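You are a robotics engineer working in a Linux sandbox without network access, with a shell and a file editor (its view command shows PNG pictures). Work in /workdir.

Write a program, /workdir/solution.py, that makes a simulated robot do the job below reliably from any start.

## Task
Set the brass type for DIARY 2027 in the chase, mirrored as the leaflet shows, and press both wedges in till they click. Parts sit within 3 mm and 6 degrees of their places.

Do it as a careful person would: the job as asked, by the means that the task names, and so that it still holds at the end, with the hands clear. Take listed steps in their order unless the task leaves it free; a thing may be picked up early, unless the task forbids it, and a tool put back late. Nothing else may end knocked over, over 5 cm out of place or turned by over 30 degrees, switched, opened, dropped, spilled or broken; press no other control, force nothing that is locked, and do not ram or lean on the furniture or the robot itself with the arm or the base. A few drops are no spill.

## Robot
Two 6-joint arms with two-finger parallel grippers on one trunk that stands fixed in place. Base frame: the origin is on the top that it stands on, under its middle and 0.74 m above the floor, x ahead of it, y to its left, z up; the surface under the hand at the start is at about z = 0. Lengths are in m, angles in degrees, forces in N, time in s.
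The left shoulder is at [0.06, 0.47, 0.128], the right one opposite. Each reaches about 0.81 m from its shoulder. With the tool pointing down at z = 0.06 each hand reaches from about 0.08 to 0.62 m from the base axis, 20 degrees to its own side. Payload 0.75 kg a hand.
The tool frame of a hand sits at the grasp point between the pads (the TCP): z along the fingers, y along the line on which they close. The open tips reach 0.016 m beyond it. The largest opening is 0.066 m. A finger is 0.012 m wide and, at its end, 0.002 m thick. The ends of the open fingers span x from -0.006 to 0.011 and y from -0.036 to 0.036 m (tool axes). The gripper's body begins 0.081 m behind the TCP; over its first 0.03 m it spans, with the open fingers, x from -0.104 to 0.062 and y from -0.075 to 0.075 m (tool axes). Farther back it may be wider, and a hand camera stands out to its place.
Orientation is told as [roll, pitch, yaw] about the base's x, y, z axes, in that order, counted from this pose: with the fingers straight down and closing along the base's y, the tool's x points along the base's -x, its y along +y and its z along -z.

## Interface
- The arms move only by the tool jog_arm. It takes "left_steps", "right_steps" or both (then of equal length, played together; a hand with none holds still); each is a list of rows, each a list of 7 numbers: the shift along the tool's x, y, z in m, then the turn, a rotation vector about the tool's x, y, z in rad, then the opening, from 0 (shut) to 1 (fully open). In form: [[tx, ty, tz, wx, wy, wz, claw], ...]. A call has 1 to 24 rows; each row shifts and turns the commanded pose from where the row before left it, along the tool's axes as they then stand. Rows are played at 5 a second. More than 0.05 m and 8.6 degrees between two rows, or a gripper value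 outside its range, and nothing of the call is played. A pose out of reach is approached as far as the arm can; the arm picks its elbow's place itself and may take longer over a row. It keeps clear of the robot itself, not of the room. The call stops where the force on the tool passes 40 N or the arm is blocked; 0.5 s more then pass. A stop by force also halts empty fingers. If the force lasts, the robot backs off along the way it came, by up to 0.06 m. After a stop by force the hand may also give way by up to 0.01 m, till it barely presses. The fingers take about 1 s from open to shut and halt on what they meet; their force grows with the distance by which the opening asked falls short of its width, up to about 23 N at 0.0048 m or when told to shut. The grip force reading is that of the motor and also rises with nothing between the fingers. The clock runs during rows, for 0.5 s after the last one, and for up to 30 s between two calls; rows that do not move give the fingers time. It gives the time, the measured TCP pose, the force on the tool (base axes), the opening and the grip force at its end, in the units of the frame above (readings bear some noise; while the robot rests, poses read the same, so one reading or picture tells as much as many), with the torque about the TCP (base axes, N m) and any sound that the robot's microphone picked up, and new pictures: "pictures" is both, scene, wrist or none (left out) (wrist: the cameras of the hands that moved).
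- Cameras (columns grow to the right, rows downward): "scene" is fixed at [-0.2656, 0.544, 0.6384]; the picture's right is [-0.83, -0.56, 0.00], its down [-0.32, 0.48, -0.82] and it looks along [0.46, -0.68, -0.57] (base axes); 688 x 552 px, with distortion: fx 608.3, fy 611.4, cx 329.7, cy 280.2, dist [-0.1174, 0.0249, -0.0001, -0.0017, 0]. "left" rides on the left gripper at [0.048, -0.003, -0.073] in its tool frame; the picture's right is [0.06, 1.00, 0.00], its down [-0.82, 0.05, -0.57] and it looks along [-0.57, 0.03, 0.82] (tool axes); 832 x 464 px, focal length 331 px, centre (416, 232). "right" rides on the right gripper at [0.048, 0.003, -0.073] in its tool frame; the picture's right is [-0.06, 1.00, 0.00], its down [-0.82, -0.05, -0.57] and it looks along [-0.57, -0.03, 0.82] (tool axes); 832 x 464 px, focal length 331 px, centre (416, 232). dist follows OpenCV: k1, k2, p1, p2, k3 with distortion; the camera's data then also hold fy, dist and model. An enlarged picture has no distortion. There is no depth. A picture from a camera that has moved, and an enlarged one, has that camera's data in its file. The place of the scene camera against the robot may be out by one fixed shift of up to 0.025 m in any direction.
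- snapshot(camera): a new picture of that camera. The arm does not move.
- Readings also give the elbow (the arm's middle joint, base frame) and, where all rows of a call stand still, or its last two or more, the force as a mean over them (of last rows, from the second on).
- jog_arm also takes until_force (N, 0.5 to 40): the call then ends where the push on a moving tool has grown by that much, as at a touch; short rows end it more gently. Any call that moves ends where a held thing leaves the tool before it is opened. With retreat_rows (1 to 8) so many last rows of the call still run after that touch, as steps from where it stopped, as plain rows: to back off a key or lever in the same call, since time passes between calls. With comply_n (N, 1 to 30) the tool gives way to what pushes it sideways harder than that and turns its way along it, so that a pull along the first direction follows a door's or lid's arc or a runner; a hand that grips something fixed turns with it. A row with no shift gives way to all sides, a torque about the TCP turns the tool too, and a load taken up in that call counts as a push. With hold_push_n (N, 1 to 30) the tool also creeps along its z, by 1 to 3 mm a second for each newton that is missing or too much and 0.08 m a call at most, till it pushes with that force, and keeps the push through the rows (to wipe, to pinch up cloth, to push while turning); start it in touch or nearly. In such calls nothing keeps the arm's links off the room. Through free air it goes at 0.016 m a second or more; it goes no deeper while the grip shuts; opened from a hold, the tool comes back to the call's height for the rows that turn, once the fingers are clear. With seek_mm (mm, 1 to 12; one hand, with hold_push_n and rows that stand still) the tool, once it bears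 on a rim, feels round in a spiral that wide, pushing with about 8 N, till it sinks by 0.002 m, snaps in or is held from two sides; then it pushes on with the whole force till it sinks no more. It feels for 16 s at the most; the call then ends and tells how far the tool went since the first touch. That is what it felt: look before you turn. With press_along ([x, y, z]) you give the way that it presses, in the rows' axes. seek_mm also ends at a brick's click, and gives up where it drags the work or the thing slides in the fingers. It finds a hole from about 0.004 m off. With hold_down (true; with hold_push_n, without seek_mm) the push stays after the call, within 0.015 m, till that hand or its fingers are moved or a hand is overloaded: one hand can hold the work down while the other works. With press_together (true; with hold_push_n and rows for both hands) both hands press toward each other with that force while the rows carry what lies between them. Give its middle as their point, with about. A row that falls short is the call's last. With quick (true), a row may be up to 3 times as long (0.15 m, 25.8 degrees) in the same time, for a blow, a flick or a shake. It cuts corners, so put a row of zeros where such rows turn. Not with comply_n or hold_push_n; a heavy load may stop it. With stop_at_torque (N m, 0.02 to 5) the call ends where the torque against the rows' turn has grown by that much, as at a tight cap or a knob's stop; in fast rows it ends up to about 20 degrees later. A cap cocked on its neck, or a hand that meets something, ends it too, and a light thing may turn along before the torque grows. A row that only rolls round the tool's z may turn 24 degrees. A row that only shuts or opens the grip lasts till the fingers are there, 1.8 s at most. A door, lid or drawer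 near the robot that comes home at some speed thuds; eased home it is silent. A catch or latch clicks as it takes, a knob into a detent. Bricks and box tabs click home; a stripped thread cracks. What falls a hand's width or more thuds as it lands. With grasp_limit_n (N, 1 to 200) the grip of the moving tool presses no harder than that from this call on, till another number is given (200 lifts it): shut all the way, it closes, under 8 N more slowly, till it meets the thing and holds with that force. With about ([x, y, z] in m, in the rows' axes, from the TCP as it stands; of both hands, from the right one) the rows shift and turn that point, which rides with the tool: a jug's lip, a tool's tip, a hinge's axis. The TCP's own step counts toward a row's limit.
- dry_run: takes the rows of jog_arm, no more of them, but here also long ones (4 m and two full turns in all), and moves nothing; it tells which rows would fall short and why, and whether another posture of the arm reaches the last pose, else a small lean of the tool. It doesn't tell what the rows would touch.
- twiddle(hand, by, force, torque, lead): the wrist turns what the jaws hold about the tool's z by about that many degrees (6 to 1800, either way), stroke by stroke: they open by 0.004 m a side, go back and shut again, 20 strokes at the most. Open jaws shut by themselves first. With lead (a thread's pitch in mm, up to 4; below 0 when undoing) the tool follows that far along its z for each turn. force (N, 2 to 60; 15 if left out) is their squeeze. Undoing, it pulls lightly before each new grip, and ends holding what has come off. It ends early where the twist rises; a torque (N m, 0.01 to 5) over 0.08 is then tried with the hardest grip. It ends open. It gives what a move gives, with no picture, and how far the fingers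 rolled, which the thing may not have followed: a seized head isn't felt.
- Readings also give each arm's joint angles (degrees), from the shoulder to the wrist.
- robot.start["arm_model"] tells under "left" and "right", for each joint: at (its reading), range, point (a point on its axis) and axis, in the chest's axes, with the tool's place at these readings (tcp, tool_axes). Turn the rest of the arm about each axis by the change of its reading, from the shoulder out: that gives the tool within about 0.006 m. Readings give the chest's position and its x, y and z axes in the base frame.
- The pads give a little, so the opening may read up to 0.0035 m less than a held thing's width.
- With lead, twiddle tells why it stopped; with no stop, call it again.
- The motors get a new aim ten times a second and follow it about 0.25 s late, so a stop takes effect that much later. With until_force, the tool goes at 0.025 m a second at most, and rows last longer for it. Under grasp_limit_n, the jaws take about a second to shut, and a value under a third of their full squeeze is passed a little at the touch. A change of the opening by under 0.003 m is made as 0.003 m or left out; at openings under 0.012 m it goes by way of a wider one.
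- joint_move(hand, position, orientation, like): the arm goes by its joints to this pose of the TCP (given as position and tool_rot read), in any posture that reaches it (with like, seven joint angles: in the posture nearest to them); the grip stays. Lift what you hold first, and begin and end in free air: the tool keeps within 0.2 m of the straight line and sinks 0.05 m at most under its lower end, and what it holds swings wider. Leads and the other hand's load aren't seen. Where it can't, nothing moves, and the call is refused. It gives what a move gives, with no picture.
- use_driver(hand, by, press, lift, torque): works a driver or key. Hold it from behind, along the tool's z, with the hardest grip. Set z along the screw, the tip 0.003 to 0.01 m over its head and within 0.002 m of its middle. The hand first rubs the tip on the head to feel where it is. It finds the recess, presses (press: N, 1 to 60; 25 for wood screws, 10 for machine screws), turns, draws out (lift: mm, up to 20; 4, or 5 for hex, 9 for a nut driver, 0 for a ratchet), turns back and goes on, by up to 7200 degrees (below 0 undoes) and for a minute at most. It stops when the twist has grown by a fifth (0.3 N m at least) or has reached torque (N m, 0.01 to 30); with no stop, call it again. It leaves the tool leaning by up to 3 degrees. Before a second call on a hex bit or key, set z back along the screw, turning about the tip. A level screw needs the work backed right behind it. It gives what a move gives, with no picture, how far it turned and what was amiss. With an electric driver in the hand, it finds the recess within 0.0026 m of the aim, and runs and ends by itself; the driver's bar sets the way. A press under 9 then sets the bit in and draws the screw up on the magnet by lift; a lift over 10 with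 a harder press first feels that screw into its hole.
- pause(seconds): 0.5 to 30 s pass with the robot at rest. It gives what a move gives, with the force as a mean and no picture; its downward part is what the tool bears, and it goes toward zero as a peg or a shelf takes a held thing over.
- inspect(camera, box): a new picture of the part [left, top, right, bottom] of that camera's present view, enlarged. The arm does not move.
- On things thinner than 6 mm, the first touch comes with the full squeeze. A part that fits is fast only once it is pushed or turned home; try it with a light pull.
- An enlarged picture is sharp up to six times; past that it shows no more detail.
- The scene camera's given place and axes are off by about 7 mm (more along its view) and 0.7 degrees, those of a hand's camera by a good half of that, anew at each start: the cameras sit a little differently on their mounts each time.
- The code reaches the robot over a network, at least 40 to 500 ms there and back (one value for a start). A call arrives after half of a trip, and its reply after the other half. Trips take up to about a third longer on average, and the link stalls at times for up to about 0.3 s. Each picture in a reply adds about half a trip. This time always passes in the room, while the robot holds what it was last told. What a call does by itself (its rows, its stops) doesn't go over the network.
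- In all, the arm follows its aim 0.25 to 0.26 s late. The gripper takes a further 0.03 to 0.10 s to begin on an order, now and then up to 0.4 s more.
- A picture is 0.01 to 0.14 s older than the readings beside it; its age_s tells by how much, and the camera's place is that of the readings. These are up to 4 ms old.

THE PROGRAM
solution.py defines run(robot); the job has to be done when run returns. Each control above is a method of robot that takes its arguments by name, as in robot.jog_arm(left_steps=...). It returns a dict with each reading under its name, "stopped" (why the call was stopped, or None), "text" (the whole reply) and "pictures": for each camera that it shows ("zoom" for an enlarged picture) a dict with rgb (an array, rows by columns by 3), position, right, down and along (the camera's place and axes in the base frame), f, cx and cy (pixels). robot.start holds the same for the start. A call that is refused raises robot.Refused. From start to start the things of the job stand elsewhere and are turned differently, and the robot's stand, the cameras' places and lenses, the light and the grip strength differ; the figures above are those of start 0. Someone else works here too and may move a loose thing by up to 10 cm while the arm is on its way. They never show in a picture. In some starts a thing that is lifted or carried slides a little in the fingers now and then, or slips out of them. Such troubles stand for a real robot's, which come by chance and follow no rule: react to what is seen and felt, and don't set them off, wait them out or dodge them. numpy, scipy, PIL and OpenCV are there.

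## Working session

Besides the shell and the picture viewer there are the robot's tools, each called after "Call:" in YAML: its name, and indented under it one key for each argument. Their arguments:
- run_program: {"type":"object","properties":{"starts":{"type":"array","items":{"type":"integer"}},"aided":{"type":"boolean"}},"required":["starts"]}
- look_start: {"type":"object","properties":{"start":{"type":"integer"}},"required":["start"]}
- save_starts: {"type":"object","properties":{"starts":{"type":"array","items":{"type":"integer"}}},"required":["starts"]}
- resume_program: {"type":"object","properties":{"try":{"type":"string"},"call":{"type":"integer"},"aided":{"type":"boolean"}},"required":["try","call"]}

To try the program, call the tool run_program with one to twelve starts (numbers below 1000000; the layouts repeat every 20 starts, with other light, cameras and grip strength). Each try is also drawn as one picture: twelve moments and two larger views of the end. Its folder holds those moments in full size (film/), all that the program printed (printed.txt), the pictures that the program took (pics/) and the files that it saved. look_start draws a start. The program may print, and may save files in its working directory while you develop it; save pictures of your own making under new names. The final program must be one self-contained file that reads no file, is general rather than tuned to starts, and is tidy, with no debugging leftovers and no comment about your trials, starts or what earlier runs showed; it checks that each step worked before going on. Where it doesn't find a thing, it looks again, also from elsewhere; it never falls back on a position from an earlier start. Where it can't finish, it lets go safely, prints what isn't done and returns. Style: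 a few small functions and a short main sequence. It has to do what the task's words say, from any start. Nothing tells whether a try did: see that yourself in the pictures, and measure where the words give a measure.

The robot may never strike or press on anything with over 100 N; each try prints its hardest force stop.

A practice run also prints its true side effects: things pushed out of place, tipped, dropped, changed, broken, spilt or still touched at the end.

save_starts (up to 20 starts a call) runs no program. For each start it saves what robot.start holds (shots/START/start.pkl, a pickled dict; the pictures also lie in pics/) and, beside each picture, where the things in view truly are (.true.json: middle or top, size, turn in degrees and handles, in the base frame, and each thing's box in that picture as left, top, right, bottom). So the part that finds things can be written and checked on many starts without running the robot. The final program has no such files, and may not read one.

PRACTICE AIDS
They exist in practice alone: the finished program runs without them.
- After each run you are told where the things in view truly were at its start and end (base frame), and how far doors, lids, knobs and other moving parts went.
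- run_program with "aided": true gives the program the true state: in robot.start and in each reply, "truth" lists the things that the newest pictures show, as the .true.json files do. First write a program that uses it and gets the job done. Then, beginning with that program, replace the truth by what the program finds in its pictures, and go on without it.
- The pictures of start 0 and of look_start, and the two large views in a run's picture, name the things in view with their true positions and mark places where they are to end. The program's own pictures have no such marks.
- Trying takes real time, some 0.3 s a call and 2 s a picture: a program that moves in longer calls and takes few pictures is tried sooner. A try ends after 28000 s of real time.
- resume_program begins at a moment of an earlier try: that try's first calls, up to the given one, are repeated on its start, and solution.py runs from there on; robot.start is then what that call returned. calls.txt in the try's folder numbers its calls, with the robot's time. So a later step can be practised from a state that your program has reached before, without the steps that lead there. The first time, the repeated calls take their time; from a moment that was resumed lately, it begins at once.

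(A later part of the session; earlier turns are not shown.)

```bash
cd /workdir; cat parts/60_chase.py parts/62_plan_view.py parts/64_pieces.py parts/70_bench.py
```

```text
# ---------------------------------------------------------------- finding the chase, calibrating on it

def blobs(mask, smallest):
    """The pixels (column, row) of each patch of a mask."""
    _, labels, stats, _ = cv2.connectedComponentsWithStats(mask.astype(np.uint8))
    return [np.argwhere(labels[y:y + h, x:x + w] == k)[:, ::-1] + [x, y]
            for k, (x, y, w, h, area) in enumerate(stats) if k and area >= smallest]


def oblong(points):
    """The middle, the long and short side and the heading of the rectangle round some points."""
    middle, sides, angle = cv2.minAreaRect((points[:, :2] / MM).astype(np.float32))
    return np.array(middle) * MM, max(sides) * MM, min(sides) * MM, (angle + 90 * (sides[1] > sides[0])) * DEG


def doubt(view, flat, height, tilt, yaw):
    """Turns the doubts about a pose in the base frame into a prior in the camera's frame."""
    axes = np.kron(np.eye(2), view.camera[:3, :3])
    return axes.T @ np.diag(1 / np.array([flat, flat, height, tilt, tilt, yaw]) ** 2) @ axes


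def spot_chase(view):
    """Finds the chase by its red label; gives the best fit in the camera's frame, or None."""
    red = (view.redness - 0.6 * view.yellowness > 0.36) & (view.free > 0)
    gap = int(view.f / view.camera[2, 3] * 5 * MM) | 1
    fits = []
    for pixels in blobs(cv2.morphologyEx(red.astype(np.uint8), cv2.MORPH_CLOSE, np.ones((gap, gap))), 60):
        middle, long, short, along = oblong(view.on_plane(pixels, 20 * MM))
        if 45 * MM < long < 78 * MM and 6 * MM < short < 16 * MM:
            for yaw in (along, along + np.pi):
                guess = inverse(view.camera) @ shift(*middle) @ turn(Z, yaw) @ shift(y=-42 * MM)
                guess[:3, 3] *= np.clip(59.5 * MM / long, 0.9, 1.1)
                rough = fit_shape(view, SHAPES["chase"], guess, 7 * MM, (15 * MM, 4 * DEG), tries=60)
                fits.append(fit_shape(view, SHAPES["chase"], rough.pose, 2 * MM))
    return max((fit for fit in fits if fit.score > 0.3 and fit.seen > 70), key=lambda fit: fit.score * fit.seen,
               default=None)


def locate_fingers(arm, views):
    """Finds where the camera sits against the fingertips."""
    fits = []
    for view in views:
        view.free[:] = 1
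        fits.append(fit_shape(view, finger_shape(FULL_OPENING), inverse(arm.mount), 9 * MM, (6 * MM, 0.3 * DEG), tries=200))
    fits = sorted(fits, key=lambda fit: -fit.score)[:len(fits) // 2 + 1]
    steps = [step_between(fits[0].pose, fit.pose) for fit in fits]
    arm.mount = inverse(nudge(fits[0].pose, np.median(steps, axis=0)))
    for view in views:
        arm.orient(view)


def solve_offsets(arms, sightings, chase):
    """Finds the joint offsets that make all sightings of the chase agree; gives its pose and their misfits."""
    sizes = np.r_[np.radians([2.5, 1.5, 1.5, 5, 3, 5]), [0.7 * MM] * 3, [0.3 * DEG] * 3]
    floor = np.diag(np.r_[0.25 * MM, 0.25 * MM, 0.5 * MM, 0.6 * DEG, 0.6 * DEG, 0.15 * DEG] ** 2)
    weights = [np.linalg.cholesky(np.linalg.inv(4 * np.linalg.inv(fit.information) + floor)).T for _, fit in sightings]

    def adopt(values):
        for arm, errors in zip(arms, values[3:].reshape(len(arms), -1) * sizes):
            arm.offsets, arm.tip = errors[:6], nudge(TIP, errors[6:])
        return nudge(chase, np.r_[values[:2] * 0.05, 0, 0, 0, values[2] * 0.2])

    def misfits(values):
        where = adopt(values)
        return np.array([weight @ step_between(fit.pose, inverse(view.arm.grip(view.joints) @ view.arm.mount) @ where)
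                         for (view, fit), weight in zip(sightings, weights)])

    values, trust = np.zeros(3 + len(sizes) * len(arms)), np.ones((len(sightings), 1))
    for _ in range(5):
        values = least_squares(lambda v: np.r_[(misfits(v) * trust).ravel(), v], values, max_nfev=4).x
        errors = norm(misfits(values), axis=1)
        trust = 1 / np.sqrt(1 + (errors[:, None] / max(3, 0.7 * np.median(errors))) ** 2)
    return adopt(values), errors


# ---------------------------------------------------------------- trays and leaflet

CELL = 2 * MM
CHART = np.dstack(np.meshgrid(np.arange(-0.1, 0.72, CELL), np.arange(-0.66, 0.66, CELL), indexing="ij"))


def from_above(view, image, grid, height):
    """Lays an image of a view on a grid at some height; also tells where the view covers the grid."""
    points = apply(inverse(view.camera), np.dstack([grid, np.full(grid.shape[:2], height)]))
    pixels = np.clip(view.pixel(points), -9, 9999)
    seen = sample(cv2.erode(view.free, np.ones((5, 5)), borderValue=0), pixels, cv2.INTER_NEAREST) > 0
    return sample(image, pixels), seen & (points[..., 2] > 0)


def chart(views, measure, height):
    """The mean over all views of a measure, laid on the table."""
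    total, count = np.zeros((2,) + CHART.shape[:2])
    for view in views:
        values, seen = from_above(view, measure(view).astype(np.float32), CHART, height)
        total += values * seen
        count += seen
    return total / np.maximum(count, 1)


def spot_trays(views):
    wood = chart(views, lambda view: (view.redness > 0.2) & (view.yellowness < view.redness + 0.25), 10 * MM) > 0.5
    wood = cv2.morphologyEx(wood.astype(np.uint8), cv2.MORPH_CLOSE, np.ones((5, 5)))
    solid = cv2.morphologyEx(wood, cv2.MORPH_OPEN, np.ones((15, 15)))
    patches = [oblong(CHART[cells[:, 1], cells[:, 0]]) for cells in blobs(solid, 4000)]
    return [shift(*middle) @ turn(Z, yaw) for middle, long, short, yaw in patches
            if abs(long - 0.25) < 0.04 and abs(short - 0.15) < 0.03]


def spot_leaflet(views):
    """Finds the leaflet's lower edge: the nearest long line where grey shade gives way to paper."""
    grey = chart(views, lambda view: view.grey, 0)
    rise = np.gradient(chart(views, lambda view: view.log[..., 1], 0), axis=0)
    edge = np.clip(cv2.dilate(rise, np.ones((3, 1))) / 0.06, 0, 1) * cv2.erode(grey, np.ones((7, 1)))
    lines = []
    for slope in np.arange(-0.26, 0.26, 0.005):
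        shear = np.array([[1, 0, 0], [slope, 1, -slope * CHART.shape[1] / 2]])
        support = cv2.blur(cv2.warpAffine(edge, shear, CHART.shape[1::-1]), (int(0.42 / CELL), 1))
        for row in np.flatnonzero((support.max(1) > 0.5) & (CHART[:, 0, 0] > 0.36)):
            x, y = CHART[row, support[row].argmax()]
            lines.append((support[row].max(), x - slope * y, y, slope))
    if not lines:
        return None
    best = max(lines)[0]
    nearest = min(x for support, x, _, _ in lines if support > 0.8 * best)
    _, x, y, slope = max(line for line in lines if line[1] < nearest + 8 * MM)
    return shift(x, y) @ turn(Z, np.arctan(slope))


# ---------------------------------------------------------------- spotting the loose pieces

PATCH = np.dstack(np.meshgrid(*[np.linspace(-16, 16, 41) * MM] * 2))


def standardised(image):
    return unit((image - image.mean()).ravel())


@functools.lru_cache
def face_templates():
    """Each face at each heading, about its centre of area: names, poses of the type, and images."""
    entries = []
    for name, yaw in itertools.product(FACES, np.radians(range(0, 360, 10))):
        image = np.zeros((205, 205), np.float32)
        rings = [points * MM @ spin(2, yaw)[:2, :2].T for points in SHAPES[name].rings]
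        cv2.fillPoly(image, [np.int32(np.rint(points / (0.16 * MM) + 102)) for points in rings], 1)
        image = cv2.GaussianBlur(cv2.resize(image, (41, 41), interpolation=cv2.INTER_AREA), (0, 0), 0.9)
        centre = np.average(PATCH, (0, 1), np.dstack([image] * 2))
        image = sample(image, (PATCH + centre) / (0.8 * MM) + 20)
        entries.append((name, shift(*-centre) @ turn(Z, yaw), standardised(image)))
    return [np.array(column) for column in zip(*entries)]


def read_face(view, pixels, height):
    """Names the face that shines in a patch of brass: gives the likeness, the name and the type's pose."""
    shine = np.zeros(view.free.shape, np.float32)
    green = view.smooth[pixels[:, 1], pixels[:, 0], 1]
    shine[pixels[:, 1], pixels[:, 0]] = weights = np.maximum(green - 0.42 * green.max(), 0)
    centre = np.average(view.on_plane(pixels, height), 0, weights)
    names, places, images = face_templates()
    likeness = images @ standardised(cv2.GaussianBlur(from_above(view, shine, PATCH + centre[:2], height)[0], (0, 0), 0.6))
    best = likeness.argmax()
    return likeness[best], str(names[best]), shift(*centre - 11.5 * MM * Z) @ places[best]


def patches(bench, view, mask, height):
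    """The whole patches of a mask that have the size of a piece, with their middles on the bench."""
    gap = int(view.f / view.camera[2, 3] * 4 * MM) | 1
    inner = cv2.erode(view.free, np.ones((5, 5)), borderValue=0)
    for pixels in blobs(cv2.morphologyEx(mask.astype(np.uint8), cv2.MORPH_CLOSE, np.ones((gap, gap))), 4 * gap ** 2):
        floor = bench.floor(view.on_plane(pixels.mean(0), height))
        middle, long, short, _ = oblong(view.on_plane(pixels, floor + height))
        spot = np.r_[middle, floor + height]
        if (inner[pixels[:, 1], pixels[:, 0]].all() and 14 * MM < long < 65 * MM and short > 7 * MM
                and unit(view.camera[:3, 3] - spot)[2] > 0.6 and bench.open_ground(spot)):
            yield pixels, spot


def piece_at(name, place, merit):
    return SimpleNamespace(name=name, pose=place, merit=merit)


def alike(name, a, b, angle=15 * DEG):
    return any(gap_between(a @ twin, b)[1] < angle for twin in SHAPES[name].twins)


@functools.lru_cache
def postures(name):
    """The ways in which a piece can rest on the origin, in steps of 30 degrees."""
    sides = [np.eye(4)] + [turn(axis, angle * DEG) for axis, angle in ((Y, 90), (Y, -90), (X, 90), (X, -90), (X, 180))]
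    found = []
    for side, yaw in itertools.product(sides, range(0, 360, 30)):
        place = shift(z=np.abs(side[2, :3]) @ SHAPES[name].half) @ turn(Z, yaw * DEG) @ side
        if not any(alike(name, place, other) for other in found):
            found.append(place)
    return np.array(found)


def best_match(view, name, guesses):
    fits = [fit_shape(view, SHAPES[name], inverse(view.camera) @ guess, 6 * MM,
                      doubt(view, 8 * MM, 4 * MM, 5 * DEG, 10 * DEG)) for guess in guesses]
    best = max(fits, key=lambda fit: fit.score)
    return piece_at(name, view.camera @ best.pose, best.score)


def spot_coloured(bench, view):
    """Wedges, types with a face that can be read, and other brass."""
    for pixels, spot in patches(bench, view, view.redness - 0.6 * view.yellowness > 0.42, 8 * MM):
        wedge = best_match(view, "wedge", shift(*spot - 8 * MM * Z) @ postures("wedge"))
        if wedge.merit > 0.33:
            yield wedge
    for pixels, spot in patches(bench, view, view.yellowness - view.redness > 0.24, 12 * MM):
        likeness, name, place = read_face(view, pixels, spot[2] + 11 * MM)
        yield piece_at(name, place, likeness) if likeness > 0.8 else piece_at("brass", shift(*spot), likeness / 2)


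def quad_likeness(view):
    """High where grey is surrounded by edges of two directions."""
    slope = np.dstack(np.gradient(cv2.GaussianBlur(view.log[..., 1], (0, 0), 0.8)))
    size = norm(slope, axis=2, keepdims=True)
    a, b = np.moveaxis(unit(slope) * size ** 2 / (size ** 2 + 0.012 ** 2), 2, 0)
    width = view.f / view.camera[2, 3] * 11 * MM
    aa, bb, ab = [cv2.GaussianBlur(product, (0, 0), width) for product in (a * a, b * b, a * b)]
    plain = view.grey & (view.smooth[..., 1] > 55) & (size[..., 0] < 0.015)
    return (aa + bb - np.hypot(aa - bb, 2 * ab)) * cv2.GaussianBlur(np.float32(plain), (0, 0), width / 2)


def spot_quads(bench, views, others):
    """Places where the outline of the quad fits, the likeliest first."""
    likeness = chart(views, quad_likeness, 14 * MM)
    peaks = np.argwhere((likeness > 0.01) & (likeness == cv2.dilate(likeness, np.ones((11, 11)))))
    spots = [np.r_[CHART[tuple(peak)], 0] for peak in sorted(peaks, key=lambda peak: -likeness[tuple(peak)])]
    spots = [spot + Z * (bench.floor(spot) + 10 * MM) for spot in spots
             if bench.open_ground(spot) and all(norm(spot[:2] - piece.pose[:2, 3]) > 25 * MM for piece in others)]
    quads = [best_match(min(views, key=lambda view: norm(view.camera[:3, 3] - spot) - view.shows(spot, 20 * MM)), "quad",
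                        [shift(*spot) @ turn(Z, yaw * DEG) for yaw in range(0, 90, 18)]) for spot in spots[:12]]
    return distinct(quad for quad in quads if quad.merit > 0.25)


def together(a, b):
    return norm(a.pose[:2, 3] - b.pose[:2, 3]) < 17 * MM


def distinct(pieces):
    """Keeps the best of the sightings at each place."""
    kept = []
    for piece in sorted(pieces, key=lambda piece: -piece.merit):
        if not any(together(piece, other) for other in kept):
            kept.append(piece)
    return kept


# ---------------------------------------------------------------- looking round the bench

class Bench:
    """The two arms and what is known of the things before them."""

    def __init__(self, robot):
        self.robot, self.arms = robot, [Arm(robot, "left"), Arm(robot, "right")]
        self.chase, self.busy = None, None
        self.loose, self.placed, self.trays = [], [], []
        self.unseen = [block(np.eye(4), [1, 1, 0.035])]
        self.leaflet = leaflet_blocks(shift(0.44), 0.45)

    def blocks(self, without=None):
        blocks = fixtures() + self.unseen + self.leaflet + [item for tray in self.trays for item in tray_blocks(tray)]
        if self.chase is not None:
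            blocks.append(block(self.chase @ shift(z=10 * MM), [70.5 * MM, 48 * MM, 10 * MM]))
        return blocks + self.pieces(without)

    def pieces(self, without=None):
        """Boxes round the pieces; the poses of those that are set count from the chase."""
        return [block(frame @ piece.pose, SHAPES[piece.name].half)
                for frame, group in ((np.eye(4), self.loose), (self.chase, self.placed))
                for piece in group if piece is not without]

    def floor(self, spot):
        inside = any(np.all(np.abs(apply(inverse(tray), spot)[:2]) < [0.125, 0.075]) for tray in self.trays)
        return 8 * MM * inside

    def room(self, spots, without=None):
        """How far spots on the table or in a tray are from anything that stands up from there."""
        standing = [item for item in self.blocks(without) if item.pose[2, 3] + item.half[2] + item.radius > 10 * MM]
        return distances(np.c_[spots[:, :2], np.full(len(spots), 10 * MM)], 0, standing, 0.1)

    def open_ground(self, spot):
        """Tells whether a loose piece could lie at a spot: within reach and clear of all large things."""
        large = fixtures()[1:] + self.leaflet + [block(self.chase, [70.5 * MM, 48 * MM, 0.1])]
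        return (-0.08 < spot[0] < 0.64 and abs(spot[1]) < 0.65
                and distances(np.array([[*spot[:2], 15 * MM]]), 0, large)[0] > 5 * MM)

    def travel(self, arm, joints):
        """Takes an arm to joint angles through free air, with the other arm out of its way."""
        if self.busy not in (None, arm):
            self.park(self.busy)
        self.busy = arm
        if not arm.synced:
            arm.sync()
        for aim in route(arm, joints, self.blocks()):
            arm.sweep(aim, 1.0 if arm.held else 1.4)

    def park(self, arm):
        self.travel(arm, arm.solve(pose(DOWN, [0.28, 0.46 * arm.side, 0.2])))
        self.busy = None


def leaflet_blocks(foot, half_width=0.215):
    """The leaflet leans back from its lower edge, which runs along the y axis of `foot`."""
    return [block(foot @ turn(Y, 27 * DEG) @ shift(0.045, 0, 0.15), [0.05, half_width, 0.155]),
            block(foot @ shift(0.14, 0, 0.05), [0.06, half_width, 0.05])]


def tray_blocks(tray):
    rims = [block(tray @ shift(x, y, 7 * MM), half) for sign in (1, -1)
            for x, y, half in ((sign * 0.122, 0, [4 * MM, 0.075, 7 * MM]), (0, sign * 0.072, [0.125, 4 * MM, 7 * MM]))]
    return rims + [block(tray @ shift(z=4 * MM), [0.125, 0.075, 4 * MM])]


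def viewpoints(bench, arm, target, distance, yaws=range(0, 360, 15), rolls=range(-30, 31, 10)):
    """Joint angles from which an arm can look at a target, and how slanting each look is."""
    yaw, roll, pitch = np.radians(list(itertools.product(yaws, rolls, range(-30, 50, 7)))).T
    grips = arm.aimed(target, distance, spin(2, yaw) @ spin(0, roll) @ spin(1, pitch) @ DOWN)
    joints = arm.solve(grips)
    slant = np.arccos(unit((grips @ arm.mount)[:, :3, 3] - target)[:, 2])
    keep = (leeway(joints) > 2 * DEG) & (slant < 48 * DEG)
    if keep.any():
        keep[keep] = clearance(arm, joints[keep], bench.blocks()) > 12 * MM
    return joints[keep], slant[keep]


def overview(bench, arm, target, distance=0.4):
    """A wide picture of a band of the table, or None where the arm can't get one."""
    joints, slant = viewpoints(bench, arm, np.array(target), distance, yaws=[0])
    if len(joints):
        bench.travel(arm, joints[np.argmin(slant)])
        return arm.look(1.6)


def first_sighting(bench, arm):
    spots = [(x, y * arm.side, 0.02) for y in (0.06, 0.3) for x in (0.24, 0.15, 0.33, 0.42, 0.06, 0.51)]
    for spot in ([] if bench.chase is None else [bench.chase[:3, 3]]) + spots:
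        view = overview(bench, arm, spot, 0.35)
        fit = view and spot_chase(view)
        if fit:
            return view, fit
    raise Trouble(f"the {arm.name} hand's camera does not find the chase")


def level(place):
    return shift(*place[:2, 3]) @ turn(Z, heading(place))


def tour_chase(bench, arm):
    """Looks at the chase from many postures, refining the arm's calibration on the way."""
    sightings = [first_sighting(bench, arm)]
    views = [sightings[0][0]]
    bench.chase = level(views[0].camera @ sightings[0][1].pose)
    for distance in itertools.islice(itertools.cycle((0.27, 0.21, 0.24)), 14):
        joints, slant = viewpoints(bench, arm, apply(bench.chase, [0, 0.015, 0.02]), distance)
        novelty = np.min([norm((joints - view.joints) * [1, 1.5, 1.5, 1.5, 1.5, 0.5], axis=1) for view in views], 0)
        bench.travel(arm, joints[np.argmax(novelty - 1.2 * slant ** 2 - 0.12 * norm(joints - arm.joints, axis=1))])
        views.append(arm.look(1.6))
        if len(views) in (2, 5):
            locate_fingers(arm, views)
        fit = spot_chase(views[-1])
        if fit:
            sightings.append((views[-1], fit))
            bench.chase, errors = solve_offsets([arm], sightings, bench.chase)
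            if (errors < 4).sum() >= 7:
                return [sighting for sighting, error in zip(sightings, errors) if error < 8]
    raise Trouble(f"the {arm.name} arm's views of the chase do not agree")


def calibrate(bench):
    sightings = [sighting for arm in bench.arms for sighting in tour_chase(bench, arm)]
    bench.chase = solve_offsets(bench.arms, sightings, bench.chase)[0]


def survey_views(bench, distance=0.4, across=(0.27,), along=(0.03, 0.14, 0.25, 0.36, 0.47, 0.58)):
    arms = sorted(bench.arms, key=lambda arm: arm is not bench.busy)
    views = [overview(bench, arm, (x, y * arm.side, 0.015), distance) for arm in arms for y in across for x in along]
    return [view for view in views if view]


def take_stock(bench, views):
    """Renews the list of loose pieces where the views show the table."""
    fresh = distinct(piece for view in views for piece in spot_coloured(bench, view))
    unseen = [piece for piece in bench.loose
              if piece.name == "quad" or not any(view.shows(piece.pose[:3, 3], 22 * MM) for view in views)]
    bench.loose = fresh + [piece for piece in unseen if not any(together(piece, other) for other in fresh)]


def survey(bench, **pattern):
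    views = survey_views(bench, **pattern)
    if bench.unseen:
        foot = spot_leaflet(views)
        bench.leaflet = bench.leaflet if foot is None else leaflet_blocks(foot)
        bench.trays, bench.unseen = spot_trays(views), []
    take_stock(bench, views)
    return views
```

```bash
cd /workdir; cat parts/72_examine.py parts/80_plan.py parts/85_handle.py parts/90_main.py
```

```text
# ---------------------------------------------------------------- examining a piece

def occluders(view, blocks, spot):
    return [(inverse(view.camera) @ item.pose, -item.half, item.half)
            for item in blocks if norm(item.pose[:3, 3] - spot) < 0.1]


def laid_flat(bench, view, name, place):
    """The nearest pose, along the line of sight, in which a piece rests on one of its sides."""
    up = place[:3, np.abs(place[2, :3]).argmax()]
    axes = rotation_of(np.cross(up * np.sign(up[2]), Z)) @ place[:3, :3]
    height = bench.floor(place[:3, 3]) + np.abs(axes[2]) @ SHAPES[name].half
    return pose(axes, view.on_plane(view.pixel(apply(inverse(view.camera), place[:3, 3])), height))


def fit_piece(bench, view, name, guess, boxes):
    """Fits a piece as resting flat, or as tilted where that is clearly better."""
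    shape, to_camera = SHAPES[name], inverse(view.camera)
    free = fit_shape(view, shape, to_camera @ guess, 11 * MM, doubt(view, 10 * MM, 4 * MM, 10 * DEG, 12 * DEG), boxes, 120)
    flat = fit_shape(view, shape, to_camera @ laid_flat(bench, view, name, view.camera @ free.pose), 3 * MM,
                     doubt(view, 4 * MM, 0.8 * MM, 0.5 * DEG, 10 * DEG), boxes)
    fit = flat if flat.score > 0.88 * free.score else free
    found = piece_at(name, view.camera @ fit.pose, fit.score)
    found.evidence = (fit.score - 0.2) * fit.seen * (1 if fit is flat else 0.85)
    if name in FACES:
        relief = np.concatenate([np.linspace(a, b, 6) for a, b in ring(shape.rings[0])])
        pixels = view.pixel(apply(fit.pose, np.c_[relief, np.full(len(relief), 10.8)] * MM))[None]
        redness, yellowness = sample(view.redness, pixels), sample(view.yellowness, pixels)
        found.evidence += 15 * np.mean((redness < 0.24) & (yellowness - redness > 0.25))
    return found


def polish(bench, view, piece, boxes, rounds=8):
    """Fits a piece again and again from slightly shaken poses, and keeps the best."""
    rng = np.random.default_rng(0)
    best = fit_piece(bench, view, piece.name, piece.pose, boxes)
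    for _ in range(rounds):
        guess = nudge(best.pose, rng.normal(0, [3 * MM, 3 * MM, 3 * MM, 10 * DEG, 10 * DEG, 6 * DEG]))
        best = max(best, fit_piece(bench, view, piece.name, guess, boxes), key=lambda fit: fit.evidence)
    return best


def approach(bench, spot, earlier=()):
    """Brings a camera close to a spot: steeply at first, later from another side than the earlier views."""
    options = []
    for arm, distance in itertools.product(bench.arms, (0.19, 0.26)):
        joints, slant = viewpoints(bench, arm, spot, distance, range(0, 360, 30), (-20, 0, 20))
        sights = unit((arm.grip(joints) @ arm.mount)[:, :3, 3] - spot)
        novelty = np.min([norm(sights - unit(view.camera[:3, 3] - spot), axis=1) for view in earlier] or [0], 0)
        costs = (np.abs(slant - 0.3) - 2 * novelty + 4 * distance + 0.05 * norm(joints - arm.joints, axis=1)
                 + norm(spot - arm.shoulder) + 0.1 * (arm is not bench.busy))
        options += [(cost, arm, angles) for cost, angles in zip(costs, joints)]
    if not options:
        raise Trouble("no camera can get near a piece")
    _, arm, joints = min(options, key=lambda option: option[0])
    bench.travel(arm, joints)
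    return arm


def close_up(arm, spot, width=0.13):
    ahead = apply(inverse(arm.grip() @ arm.mount), spot)
    zoom = np.clip(arm.frame[0] * ahead[2] / arm.focal / width, 2, 6)
    return arm.look(zoom, ahead[:2] / ahead[2] * arm.focal + arm.frame / 2)


def leaders(rivals, totals):
    """The few best rivals that differ from one another, and their evidence."""
    order = np.argsort(-totals)
    order = [k for n, k in enumerate(order)
             if not any(alike(rivals[k].name, rivals[k].pose, rivals[j].pose, 30 * DEG) for j in order[:n])]
    return [rivals[k] for k in order[:5]], totals[order[:5]]


def examine(bench, arm, piece, name):
    """Tells whether a piece is the one named, and if so measures its pose, looking from more sides while in doubt."""
    spot = piece.pose[:3, 3]
    views = [close_up(arm, spot)]
    tilts = [np.eye(4)]
    if bench.room(spot[None], piece)[0] < 20 * MM:
        tilts += [shift(z=5 * MM) @ turn(axis, 25 * DEG) for axis in (X, -X, Y, -Y)]
    guesses = [piece.pose] if piece.name in FACES else [shift(*spot[:2], bench.floor(spot)) @ tilt @ posture
                                                        for tilt in tilts for posture in postures(name)]
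    boxes = occluders(views[0], bench.pieces(piece), spot)
    rivals = [fit_piece(bench, views[0], name, guess, boxes) for guess in guesses]
    rivals, totals = leaders(rivals, np.array([rival.evidence for rival in rivals]))
    totals[:] = 0
    while True:
        fits = [polish(bench, views[-1], rival, boxes) for rival in rivals]
        rivals = [max(fit, rival, key=lambda one: one.evidence) for fit, rival in zip(fits, rivals)]
        rivals, totals = leaders(rivals, totals + [fit.evidence for fit in fits])
        note("   examine", name, views[-1].number, np.round(totals, 1), np.round([r.merit for r in rivals],2), show(rivals[0].pose))
        if len(rivals) == 1 or totals[0] - totals[1] > 4 or totals[0] < 3 * len(views) or len(views) == 4:
            break
        views.append(close_up(approach(bench, spot, views), spot))
        boxes = occluders(views[-1], bench.pieces(piece), spot)
    if rivals[0].merit < (0.42 if name == "quad" else 0.26):
        return False
    piece.name, piece.pose = name, rivals[0].pose
    return True


# ---------------------------------------------------------------- choosing a grip

HOVER = 45 * MM
REGRASP_COST = 3.0


@functools.lru_cache
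def grips_for(name):
    """Grips in a piece's frame: across each pair of its sides, coming from all round."""
    tips = shift(z={"quad": 4.5, "wedge": 5}.get(name, 3.5) * MM)
    across = [tips @ turn(Z, yaw * DEG) for yaw in (0, 90, 180, 270)] + [turn(X, 90 * DEG), turn(X, -90 * DEG)]
    return np.array([frame @ turn(Y, lean * DEG) @ pose(DOWN) for frame in across for lean in range(0, 360, 5)])


def span(name, grip):
    return round(2 * np.abs(grip[:3, 1]) @ SHAPES[name].half, 4)


def stations(grips):
    """Where the hand has to be for a grip: at it, backed off from it, and above it."""
    return np.array([grips, grips @ shift(z=-HOVER), shift(z=HOVER) @ grips])


def effort(arm, grips):
    """Prices grips in the base frame by their lean and by the nearness of joint limits."""
    lean = np.arccos(np.clip(-grips[..., 2, 2], -1, 1))
    costs = np.full(lean.shape, np.inf)
    sane = (lean < 58 * DEG) & (np.abs(grips[..., 2, 1]) < 0.55) & (grips[..., 2, :] @ [-0.108, 0, -0.096, 1] > 0)
    spare = leeway(arm.solve(stations(grips[sane]))).min(0)
    costs[sane] = np.where(spare > 2 * DEG, (lean[sane] / (30 * DEG)) ** 2 + 2 * np.exp(-spare / (6 * DEG)), np.inf)
    return costs


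def hazard(arm, grip, opening, blocks):
    ends = stations(grip)
    grips = np.r_[ends, (ends[1:] + 2 * grip) / 3, (2 * ends[1:] + grip) / 3]
    gap = min(hand_clearance(grips, opening, blocks).min(), forearm_clearance(arm, arm.solve(ends), blocks).min())
    return 2 * np.exp(-gap / (2 * MM)) if gap > 0.7 * MM else np.inf


def prices(bench, name, place, blocks=None, wanted=True):
    """The cost, for each arm, of each grip on a piece in some pose; with blocks, what is in the way counts too."""
    grips = grips_for(name)
    costs = np.where(wanted, [effort(arm, place @ grips) for arm in bench.arms], np.inf)
    for side, k in np.argwhere(np.isfinite(costs)) if blocks else ():
        costs[side, k] += hazard(bench.arms[side], place @ grips[k], span(name, grips[k]) + 13 * MM, blocks)
    return costs


def free_places(bench, piece):
    """Poses in which a piece could be set down, well away from everything else."""
    spots = np.array([(x, y, 0) for x in np.arange(0.1, 0.48, 0.025) for y in np.arange(-0.36, 0.37, 0.025)])
    room = np.minimum(bench.room(spots, piece), 50 * MM)
    chosen = []
    for spot in spots[np.argsort(0.02 * norm(spots - bench.chase[:3, 3], axis=1) - room)[:(room > 26 * MM).sum()]]:
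        if all(norm(spot - other) > 0.045 for other in chosen):
            chosen.append(spot)
    steady = [posture @ twin for posture in postures(piece.name) for twin in SHAPES[piece.name].twins
              if abs(posture[2, 0 if piece.name == "wedge" else 2]) > 0.9 or piece.pose[2, 2] < -0.7]
    return [shift(*spot[:2], bench.floor(spot)) @ posture for spot in chosen for posture in steady]


def plan(bench, piece, seat):
    """Gives an arm, a grip, and either the seat or a pose on the table from which the seat is easier to reach."""
    name, grips, blocks = piece.name, grips_for(piece.name), bench.blocks(piece)
    seats = [seat @ twin for twin in SHAPES[name].twins]
    taking = prices(bench, name, piece.pose, blocks)
    setting = np.array([prices(bench, name, bench.chase @ one, blocks, np.abs(grips[:, 1, 1]) > 0.9) for one in seats])
    twin, side, k = np.unravel_index(np.argmin(taking + setting), setting.shape)
    best = (taking + setting).min(), SimpleNamespace(arm=bench.arms[side], grip=grips[k], seat=seats[twin], stop=None)
    if best[0] < REGRASP_COST:
        return best[1]
    setting = setting.min(0)
    wanted = np.isfinite(taking) | np.isfinite(setting)

    def total(place, here):
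        remote = 30 - 10 * place[2, 2] * (name != "wedge") + 10 * norm(place[:3, 3] - bench.chase[:3, 3])
        return REGRASP_COST + (taking + here).min() + min((here + setting).min(), remote)

    rough = [(total(place, prices(bench, name, place, None, wanted)), place) for place in free_places(bench, piece)]
    for cost, place in sorted(rough, key=lambda option: option[0])[:150]:
        if cost + 1 > best[0]:
            break
        here = prices(bench, name, place, blocks, wanted)
        side, k = np.unravel_index(np.argmin(taking + here), here.shape)
        if total(place, here) < best[0]:
            best = total(place, here), SimpleNamespace(arm=bench.arms[side], grip=grips[k], seat=None, stop=place)
    if best[0] == np.inf:
        raise Trouble(f"no hand can take the {name} where it lies")
    return best[1]


# ---------------------------------------------------------------- taking and setting pieces

SLOT_END, SLOT_FLOOR, RIM = 54.5 * MM, 8 * MM, 20 * MM
AHEAD = (416, 135)


def see_held(arm, view):
    """Measures how the held piece sits between the fingers."""
    axes = np.kron(np.eye(2), arm.mount[:3, :3])
    prior = axes.T @ np.diag(1 / np.array([3 * MM, 0.6 * MM, 3 * MM, 1.5 * DEG, 8 * DEG, 1.5 * DEG]) ** 2) @ axes
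    guess = inverse(arm.mount) @ arm.in_hand
    fit = max((fit_shape(view, SHAPES[arm.held.name], guess, reach, prior, tries=100) for reach in (2 * MM, 7 * MM)),
              key=lambda fit: fit.score)
    note("   held", view.number, round(fit.score, 2), round(fit.seen), np.round(step_between(arm.in_hand, arm.mount @ fit.pose) * U, 1), arm.width)
    if fit.score < 0.22:
        raise Trouble(f"the {arm.held.name} is not seen between the fingers")
    arm.in_hand = arm.mount @ fit.pose


def see_chase(bench, arm, view, doubt_flat):
    """Measures where the chase lies, from close by."""
    blocks = bench.pieces() + ([block(arm.grip() @ arm.in_hand, SHAPES[arm.held.name].half)] if arm.held else [])
    fit = fit_shape(view, SHAPES["chase"], inverse(view.camera) @ level(bench.chase), 2 * doubt_flat + MM,
                    doubt(view, doubt_flat, 0.8 * MM, 0.3 * DEG, doubt_flat / 0.07),
                    occluders(view, blocks, bench.chase[:3, 3]), 80)
    note("   chase", view.number, round(fit.score, 2), round(fit.seen), np.round(step_between(bench.chase, view.camera @ fit.pose) * U, 2))
    if fit.score < 0.22:
        raise Trouble("the chase is not where it was")
    bench.chase = view.camera @ fit.pose


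def pick(bench, arm, piece, grip):
    width = span(piece.name, grip)
    arm.open(width + 13 * MM)
    bench.travel(arm, arm.solve(piece.pose @ grip @ shift(z=-HOVER)))
    view = close_up(arm, piece.pose[:3, 3])
    found = polish(bench, view, piece, occluders(view, bench.pieces(piece), piece.pose[:3, 3]))
    note("   hover", view.number, round(found.merit, 2), np.round(step_between(piece.pose, found.pose) * U, 1))
    if found.merit < 0.27 or gap_between(piece.pose, found.pose)[1] > 12 * DEG:
        raise Trouble(f"the {piece.name} does not lie as it did")
    piece.pose = found.pose
    arm.settle(piece.pose @ grip @ shift(z=-18 * MM), 1 * MM)
    arm.settle(piece.pose @ grip, 0.6 * MM)
    in_hand = inverse(arm.grip()) @ piece.pose
    arm.open(0)
    note("   gripped", arm.width, np.round(step_between(inverse(grip), in_hand) * U, 1))
    if abs(arm.width - width + MM) > 3.5 * MM:
        raise Trouble(f"the fingers did not close on the {piece.name}")
    arm.held, arm.in_hand = piece, pose(inverse(grip)[:3, :3], in_hand[:3, 3] * [1, 0, 1])
    bench.loose = [other for other in bench.loose if other is not piece]
    arm.slide(shift(z=HOVER) @ arm.grip())
    see_held(arm, arm.look(2, AHEAD))


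def let_go(arm):
    """Opens the fingers and backs off; gives the piece, with the pose in which it was left."""
    piece, piece.pose = arm.held, arm.grip() @ arm.in_hand
    arm.held = None
    arm.open(span(piece.name, inverse(arm.in_hand)) + 13 * MM)
    arm.slide(arm.grip() @ shift(z=-HOVER))
    return piece


def put_down(bench, arm, place):
    bench.travel(arm, arm.solve(shift(z=HOVER) @ place @ inverse(arm.in_hand)))
    see_held(arm, arm.look(2, AHEAD))
    for height, tolerance in ((12 * MM, 1 * MM), (2.5 * MM, 0.5 * MM)):
        arm.settle(shift(z=height) @ place @ inverse(arm.in_hand), tolerance)
    arm.slide(shift(z=-2.7 * MM) @ arm.grip(), free=False)
    bench.loose.append(let_go(arm))


def insert(bench, arm, seat):
    """Lines the held piece up with its slot by sight, lowers it, and slides it against its neighbour."""
    wedge = arm.held.name == "wedge"
    gap = 0 if wedge else 1.8 * MM

    def goal(height):
        return bench.chase @ shift(-gap, 0, height) @ seat @ inverse(arm.in_hand)

    def sight(zoom, doubt_flat):
        view = arm.look(zoom, AHEAD)
        see_held(arm, view)
        see_chase(bench, arm, view, doubt_flat)
        error = step_between(seat, inverse(bench.chase) @ arm.grip() @ arm.in_hand)
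        note("   error", np.round(error * U, 2), arm.force)
        return error

    bench.travel(arm, arm.solve(goal(50 * MM)))
    sight(1.6, 3 * MM)
    arm.settle(goal(27 * MM), 0.6 * MM)
    sight(2, 1 * MM)
    arm.settle(goal(19 * MM), 0.4 * MM)
    for _ in range(5):
        arm.settle(goal(14 * MM), 0.2 * MM)
        error = sight(2, 0.7 * MM)
        if np.all(np.abs(error + [gap, 0, -14 * MM, 0, 0, 0]) < [0.7 * MM, 0.35 * MM, 1.2 * MM, DEG, 1.5 * DEG, 0.8 * DEG]):
            break
    start = arm.grip()
    for height in (9 * MM, 5 * MM) if wedge else (9 * MM, 5 * MM, 1 * MM):
        arm.slide(shift(z=height - error[2]) @ start, 3 * MM, free=False)
        note("   down", np.round((arm.grip()[:3, 3] - start[:3, 3]) @ bench.chase[:3, :3] * 1e3, 2), arm.force)
    error = sight(2, 0.7 * MM)
    if not wedge:
        arm.slide(shift(*bench.chase[:3, :3] @ [-error[0] + 0.3 * MM, 0, 0]) @ arm.grip(), 1 * MM, free=False)
        sight(2, 0.7 * MM)
    piece = let_go(arm)
    piece.pose = inverse(bench.chase) @ piece.pose
    bench.placed.append(piece)
    check(bench, arm, piece)
    note("   placed", piece.name, round(piece.merit, 2), np.round(step_between(seat, piece.pose) * U, 1))


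def check(bench, arm, piece):
    view = arm.look(1.8, AHEAD)
    see_chase(bench, arm, view, 2 * MM)
    fit = fit_shape(view, SHAPES[piece.name], inverse(view.camera) @ bench.chase @ piece.pose, 6 * MM,
                    doubt(view, 3 * MM, 4 * MM, 4 * DEG, 4 * DEG),
                    occluders(view, bench.pieces(piece) + [block(bench.chase @ shift(z=10 * MM), [70 * MM, 48 * MM, 9.5 * MM])], bench.chase[:3, 3]), 100)
    piece.pose, piece.merit = inverse(bench.chase) @ view.camera @ fit.pose, fit.score


def press(bench, wedge):
    top = shift(*apply(bench.chase @ wedge.pose, 13 * MM * Z))
    grips = np.array([top @ turn(Z, yaw * DEG) @ turn(X, a * DEG) @ turn(Y, b * DEG) @ pose(DOWN)
                      for yaw in range(0, 360, 15) for a in (-8, 0, 8) for b in (-8, 0, 8)])
    options = sorted((cost, side, k) for side, arm in enumerate(bench.arms) for k, cost in enumerate(effort(arm, grips)))
    _, side, k = options[0]
    arm, axes = bench.arms[side], grips[k, :3, :3]
    arm.open(0)
    bench.travel(arm, arm.solve(grips[k] @ shift(z=-HOVER)))
    check(bench, arm, wedge)
    note("   before press", round(wedge.merit, 2), show(wedge.pose))
    goal = pose(axes, apply(bench.chase @ wedge.pose, 13 * MM * Z))
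    arm.settle(shift(z=15 * MM) @ goal, 0.6 * MM)
    arm.settle(shift(z=3 * MM) @ goal, 0.4 * MM)
    start, command, rest = arm.grip(), forward(arm.command, arm.shoulder)[0], arm.force
    for step in range(1, 16):
        arm.play([backward(shift(z=-3 * MM * step) @ command, arm.shoulder)], still=2)
        note("   press", step, np.round(step_between(start, arm.grip()) * U, 1), np.round(arm.force - rest, 1), repr(arm.reply["text"][-300:]) if "click" in arm.reply["text"] else "")
        if "click" in arm.reply["text"] or norm(arm.force) > 33:
            break
    arm.play(np.linspace(arm.command, backward(shift(z=10 * MM) @ command, arm.shoulder), 6))
    arm.slide(goal @ shift(z=-HOVER))
    check(bench, arm, wedge)
    note("   after press", round(wedge.merit, 2), show(wedge.pose))


# ---------------------------------------------------------------- the job

LINES = {23 * MM: ("D", "I", "A", "R", "Y"), -23 * MM: ("2", "0", "2", "7", "quad")}


def next_seat(bench, name, line):
    """The pose in the chase that follows the pieces already set in a line."""
    end = min([SLOT_END] + [piece.pose[0, 3] - SHAPES[piece.name].half[0]
                            for piece in bench.placed if piece.pose[1, 3] * line > 0])
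    half = SHAPES[name].half
    return shift((end - SLOT_END) / 2 if name == "wedge" else end - half[0], line, SLOT_FLOOR + half[2])


def candidates(bench, name):
    named = [piece for piece in bench.loose if piece.name == name]
    return (sorted(named, key=lambda piece: norm(piece.pose[:3, 3] - bench.chase[:3, 3]) - piece.merit)
            + [piece for piece in bench.loose if piece.name == "brass" and name in FACES])


def find(bench, name):
    """Gives a loose piece of this name, just examined; looks round again for one that is not where it was."""
    searches = [dict(across=(0.27,)), dict(distance=0.33, across=(0.12, 0.42))]
    while True:
        for piece in candidates(bench, name)[:1]:
            spot = piece.pose[:3, 3]
            arm = approach(bench, spot)
            take_stock(bench, [arm.look(1.6)])
            for piece in candidates(bench, name):
                if norm(piece.pose[:3, 3] - spot) < 20 * MM:
                    if examine(bench, arm, piece, name):
                        return piece
                    bench.loose = [other for other in bench.loose if other is not piece]
        if not candidates(bench, name):
            if not searches:
                raise Trouble(f"the {name} can't be found")
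            views = survey(bench, **searches.pop(0))
            if name == "quad":
                bench.loose += spot_quads(bench, views, bench.loose)[:3]


def set_piece(bench, name, line):
    for _ in range(6):
        try:
            piece = find(bench, name)
            move = plan(bench, piece, next_seat(bench, name, line))
            note(name, move.arm.name, show(piece.pose), "stop" if move.seat is None else "seat", np.round((piece.pose @ move.grip)[:3, 2], 2), round(move.arm.reply["time_s"]))
            pick(bench, move.arm, piece, move.grip)
            if move.seat is None:
                put_down(bench, move.arm, move.stop)
            else:
                return insert(bench, move.arm, move.seat)
        except Trouble as trouble:
            note("TROUBLE", trouble)
            print(trouble)
            if any(arm.held for arm in bench.arms):
                raise
            arm = bench.busy
            arm.open(max(arm.opening, 40 * MM))
    raise Trouble(f"the {name} could not be set")


def run(robot):
    bench = Bench(robot)
    try:
        bench.park(bench.arms[1])
        calibrate(bench)
        views = survey(bench)
        bench.loose += spot_quads(bench, views, bench.loose)[:1]
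        for line, names in LINES.items():
            for name in names:
                set_piece(bench, name, line)
        for line in LINES:
            set_piece(bench, "wedge", line)
            press(bench, bench.placed[-1])
        bench.park(bench.busy)
    except Trouble as trouble:
        print("Not finished:", trouble)
    finally:
        dump(chase=bench.chase, trays=bench.trays, leaflet=bench.leaflet, placed=[(p.name, p.pose) for p in bench.placed])
```

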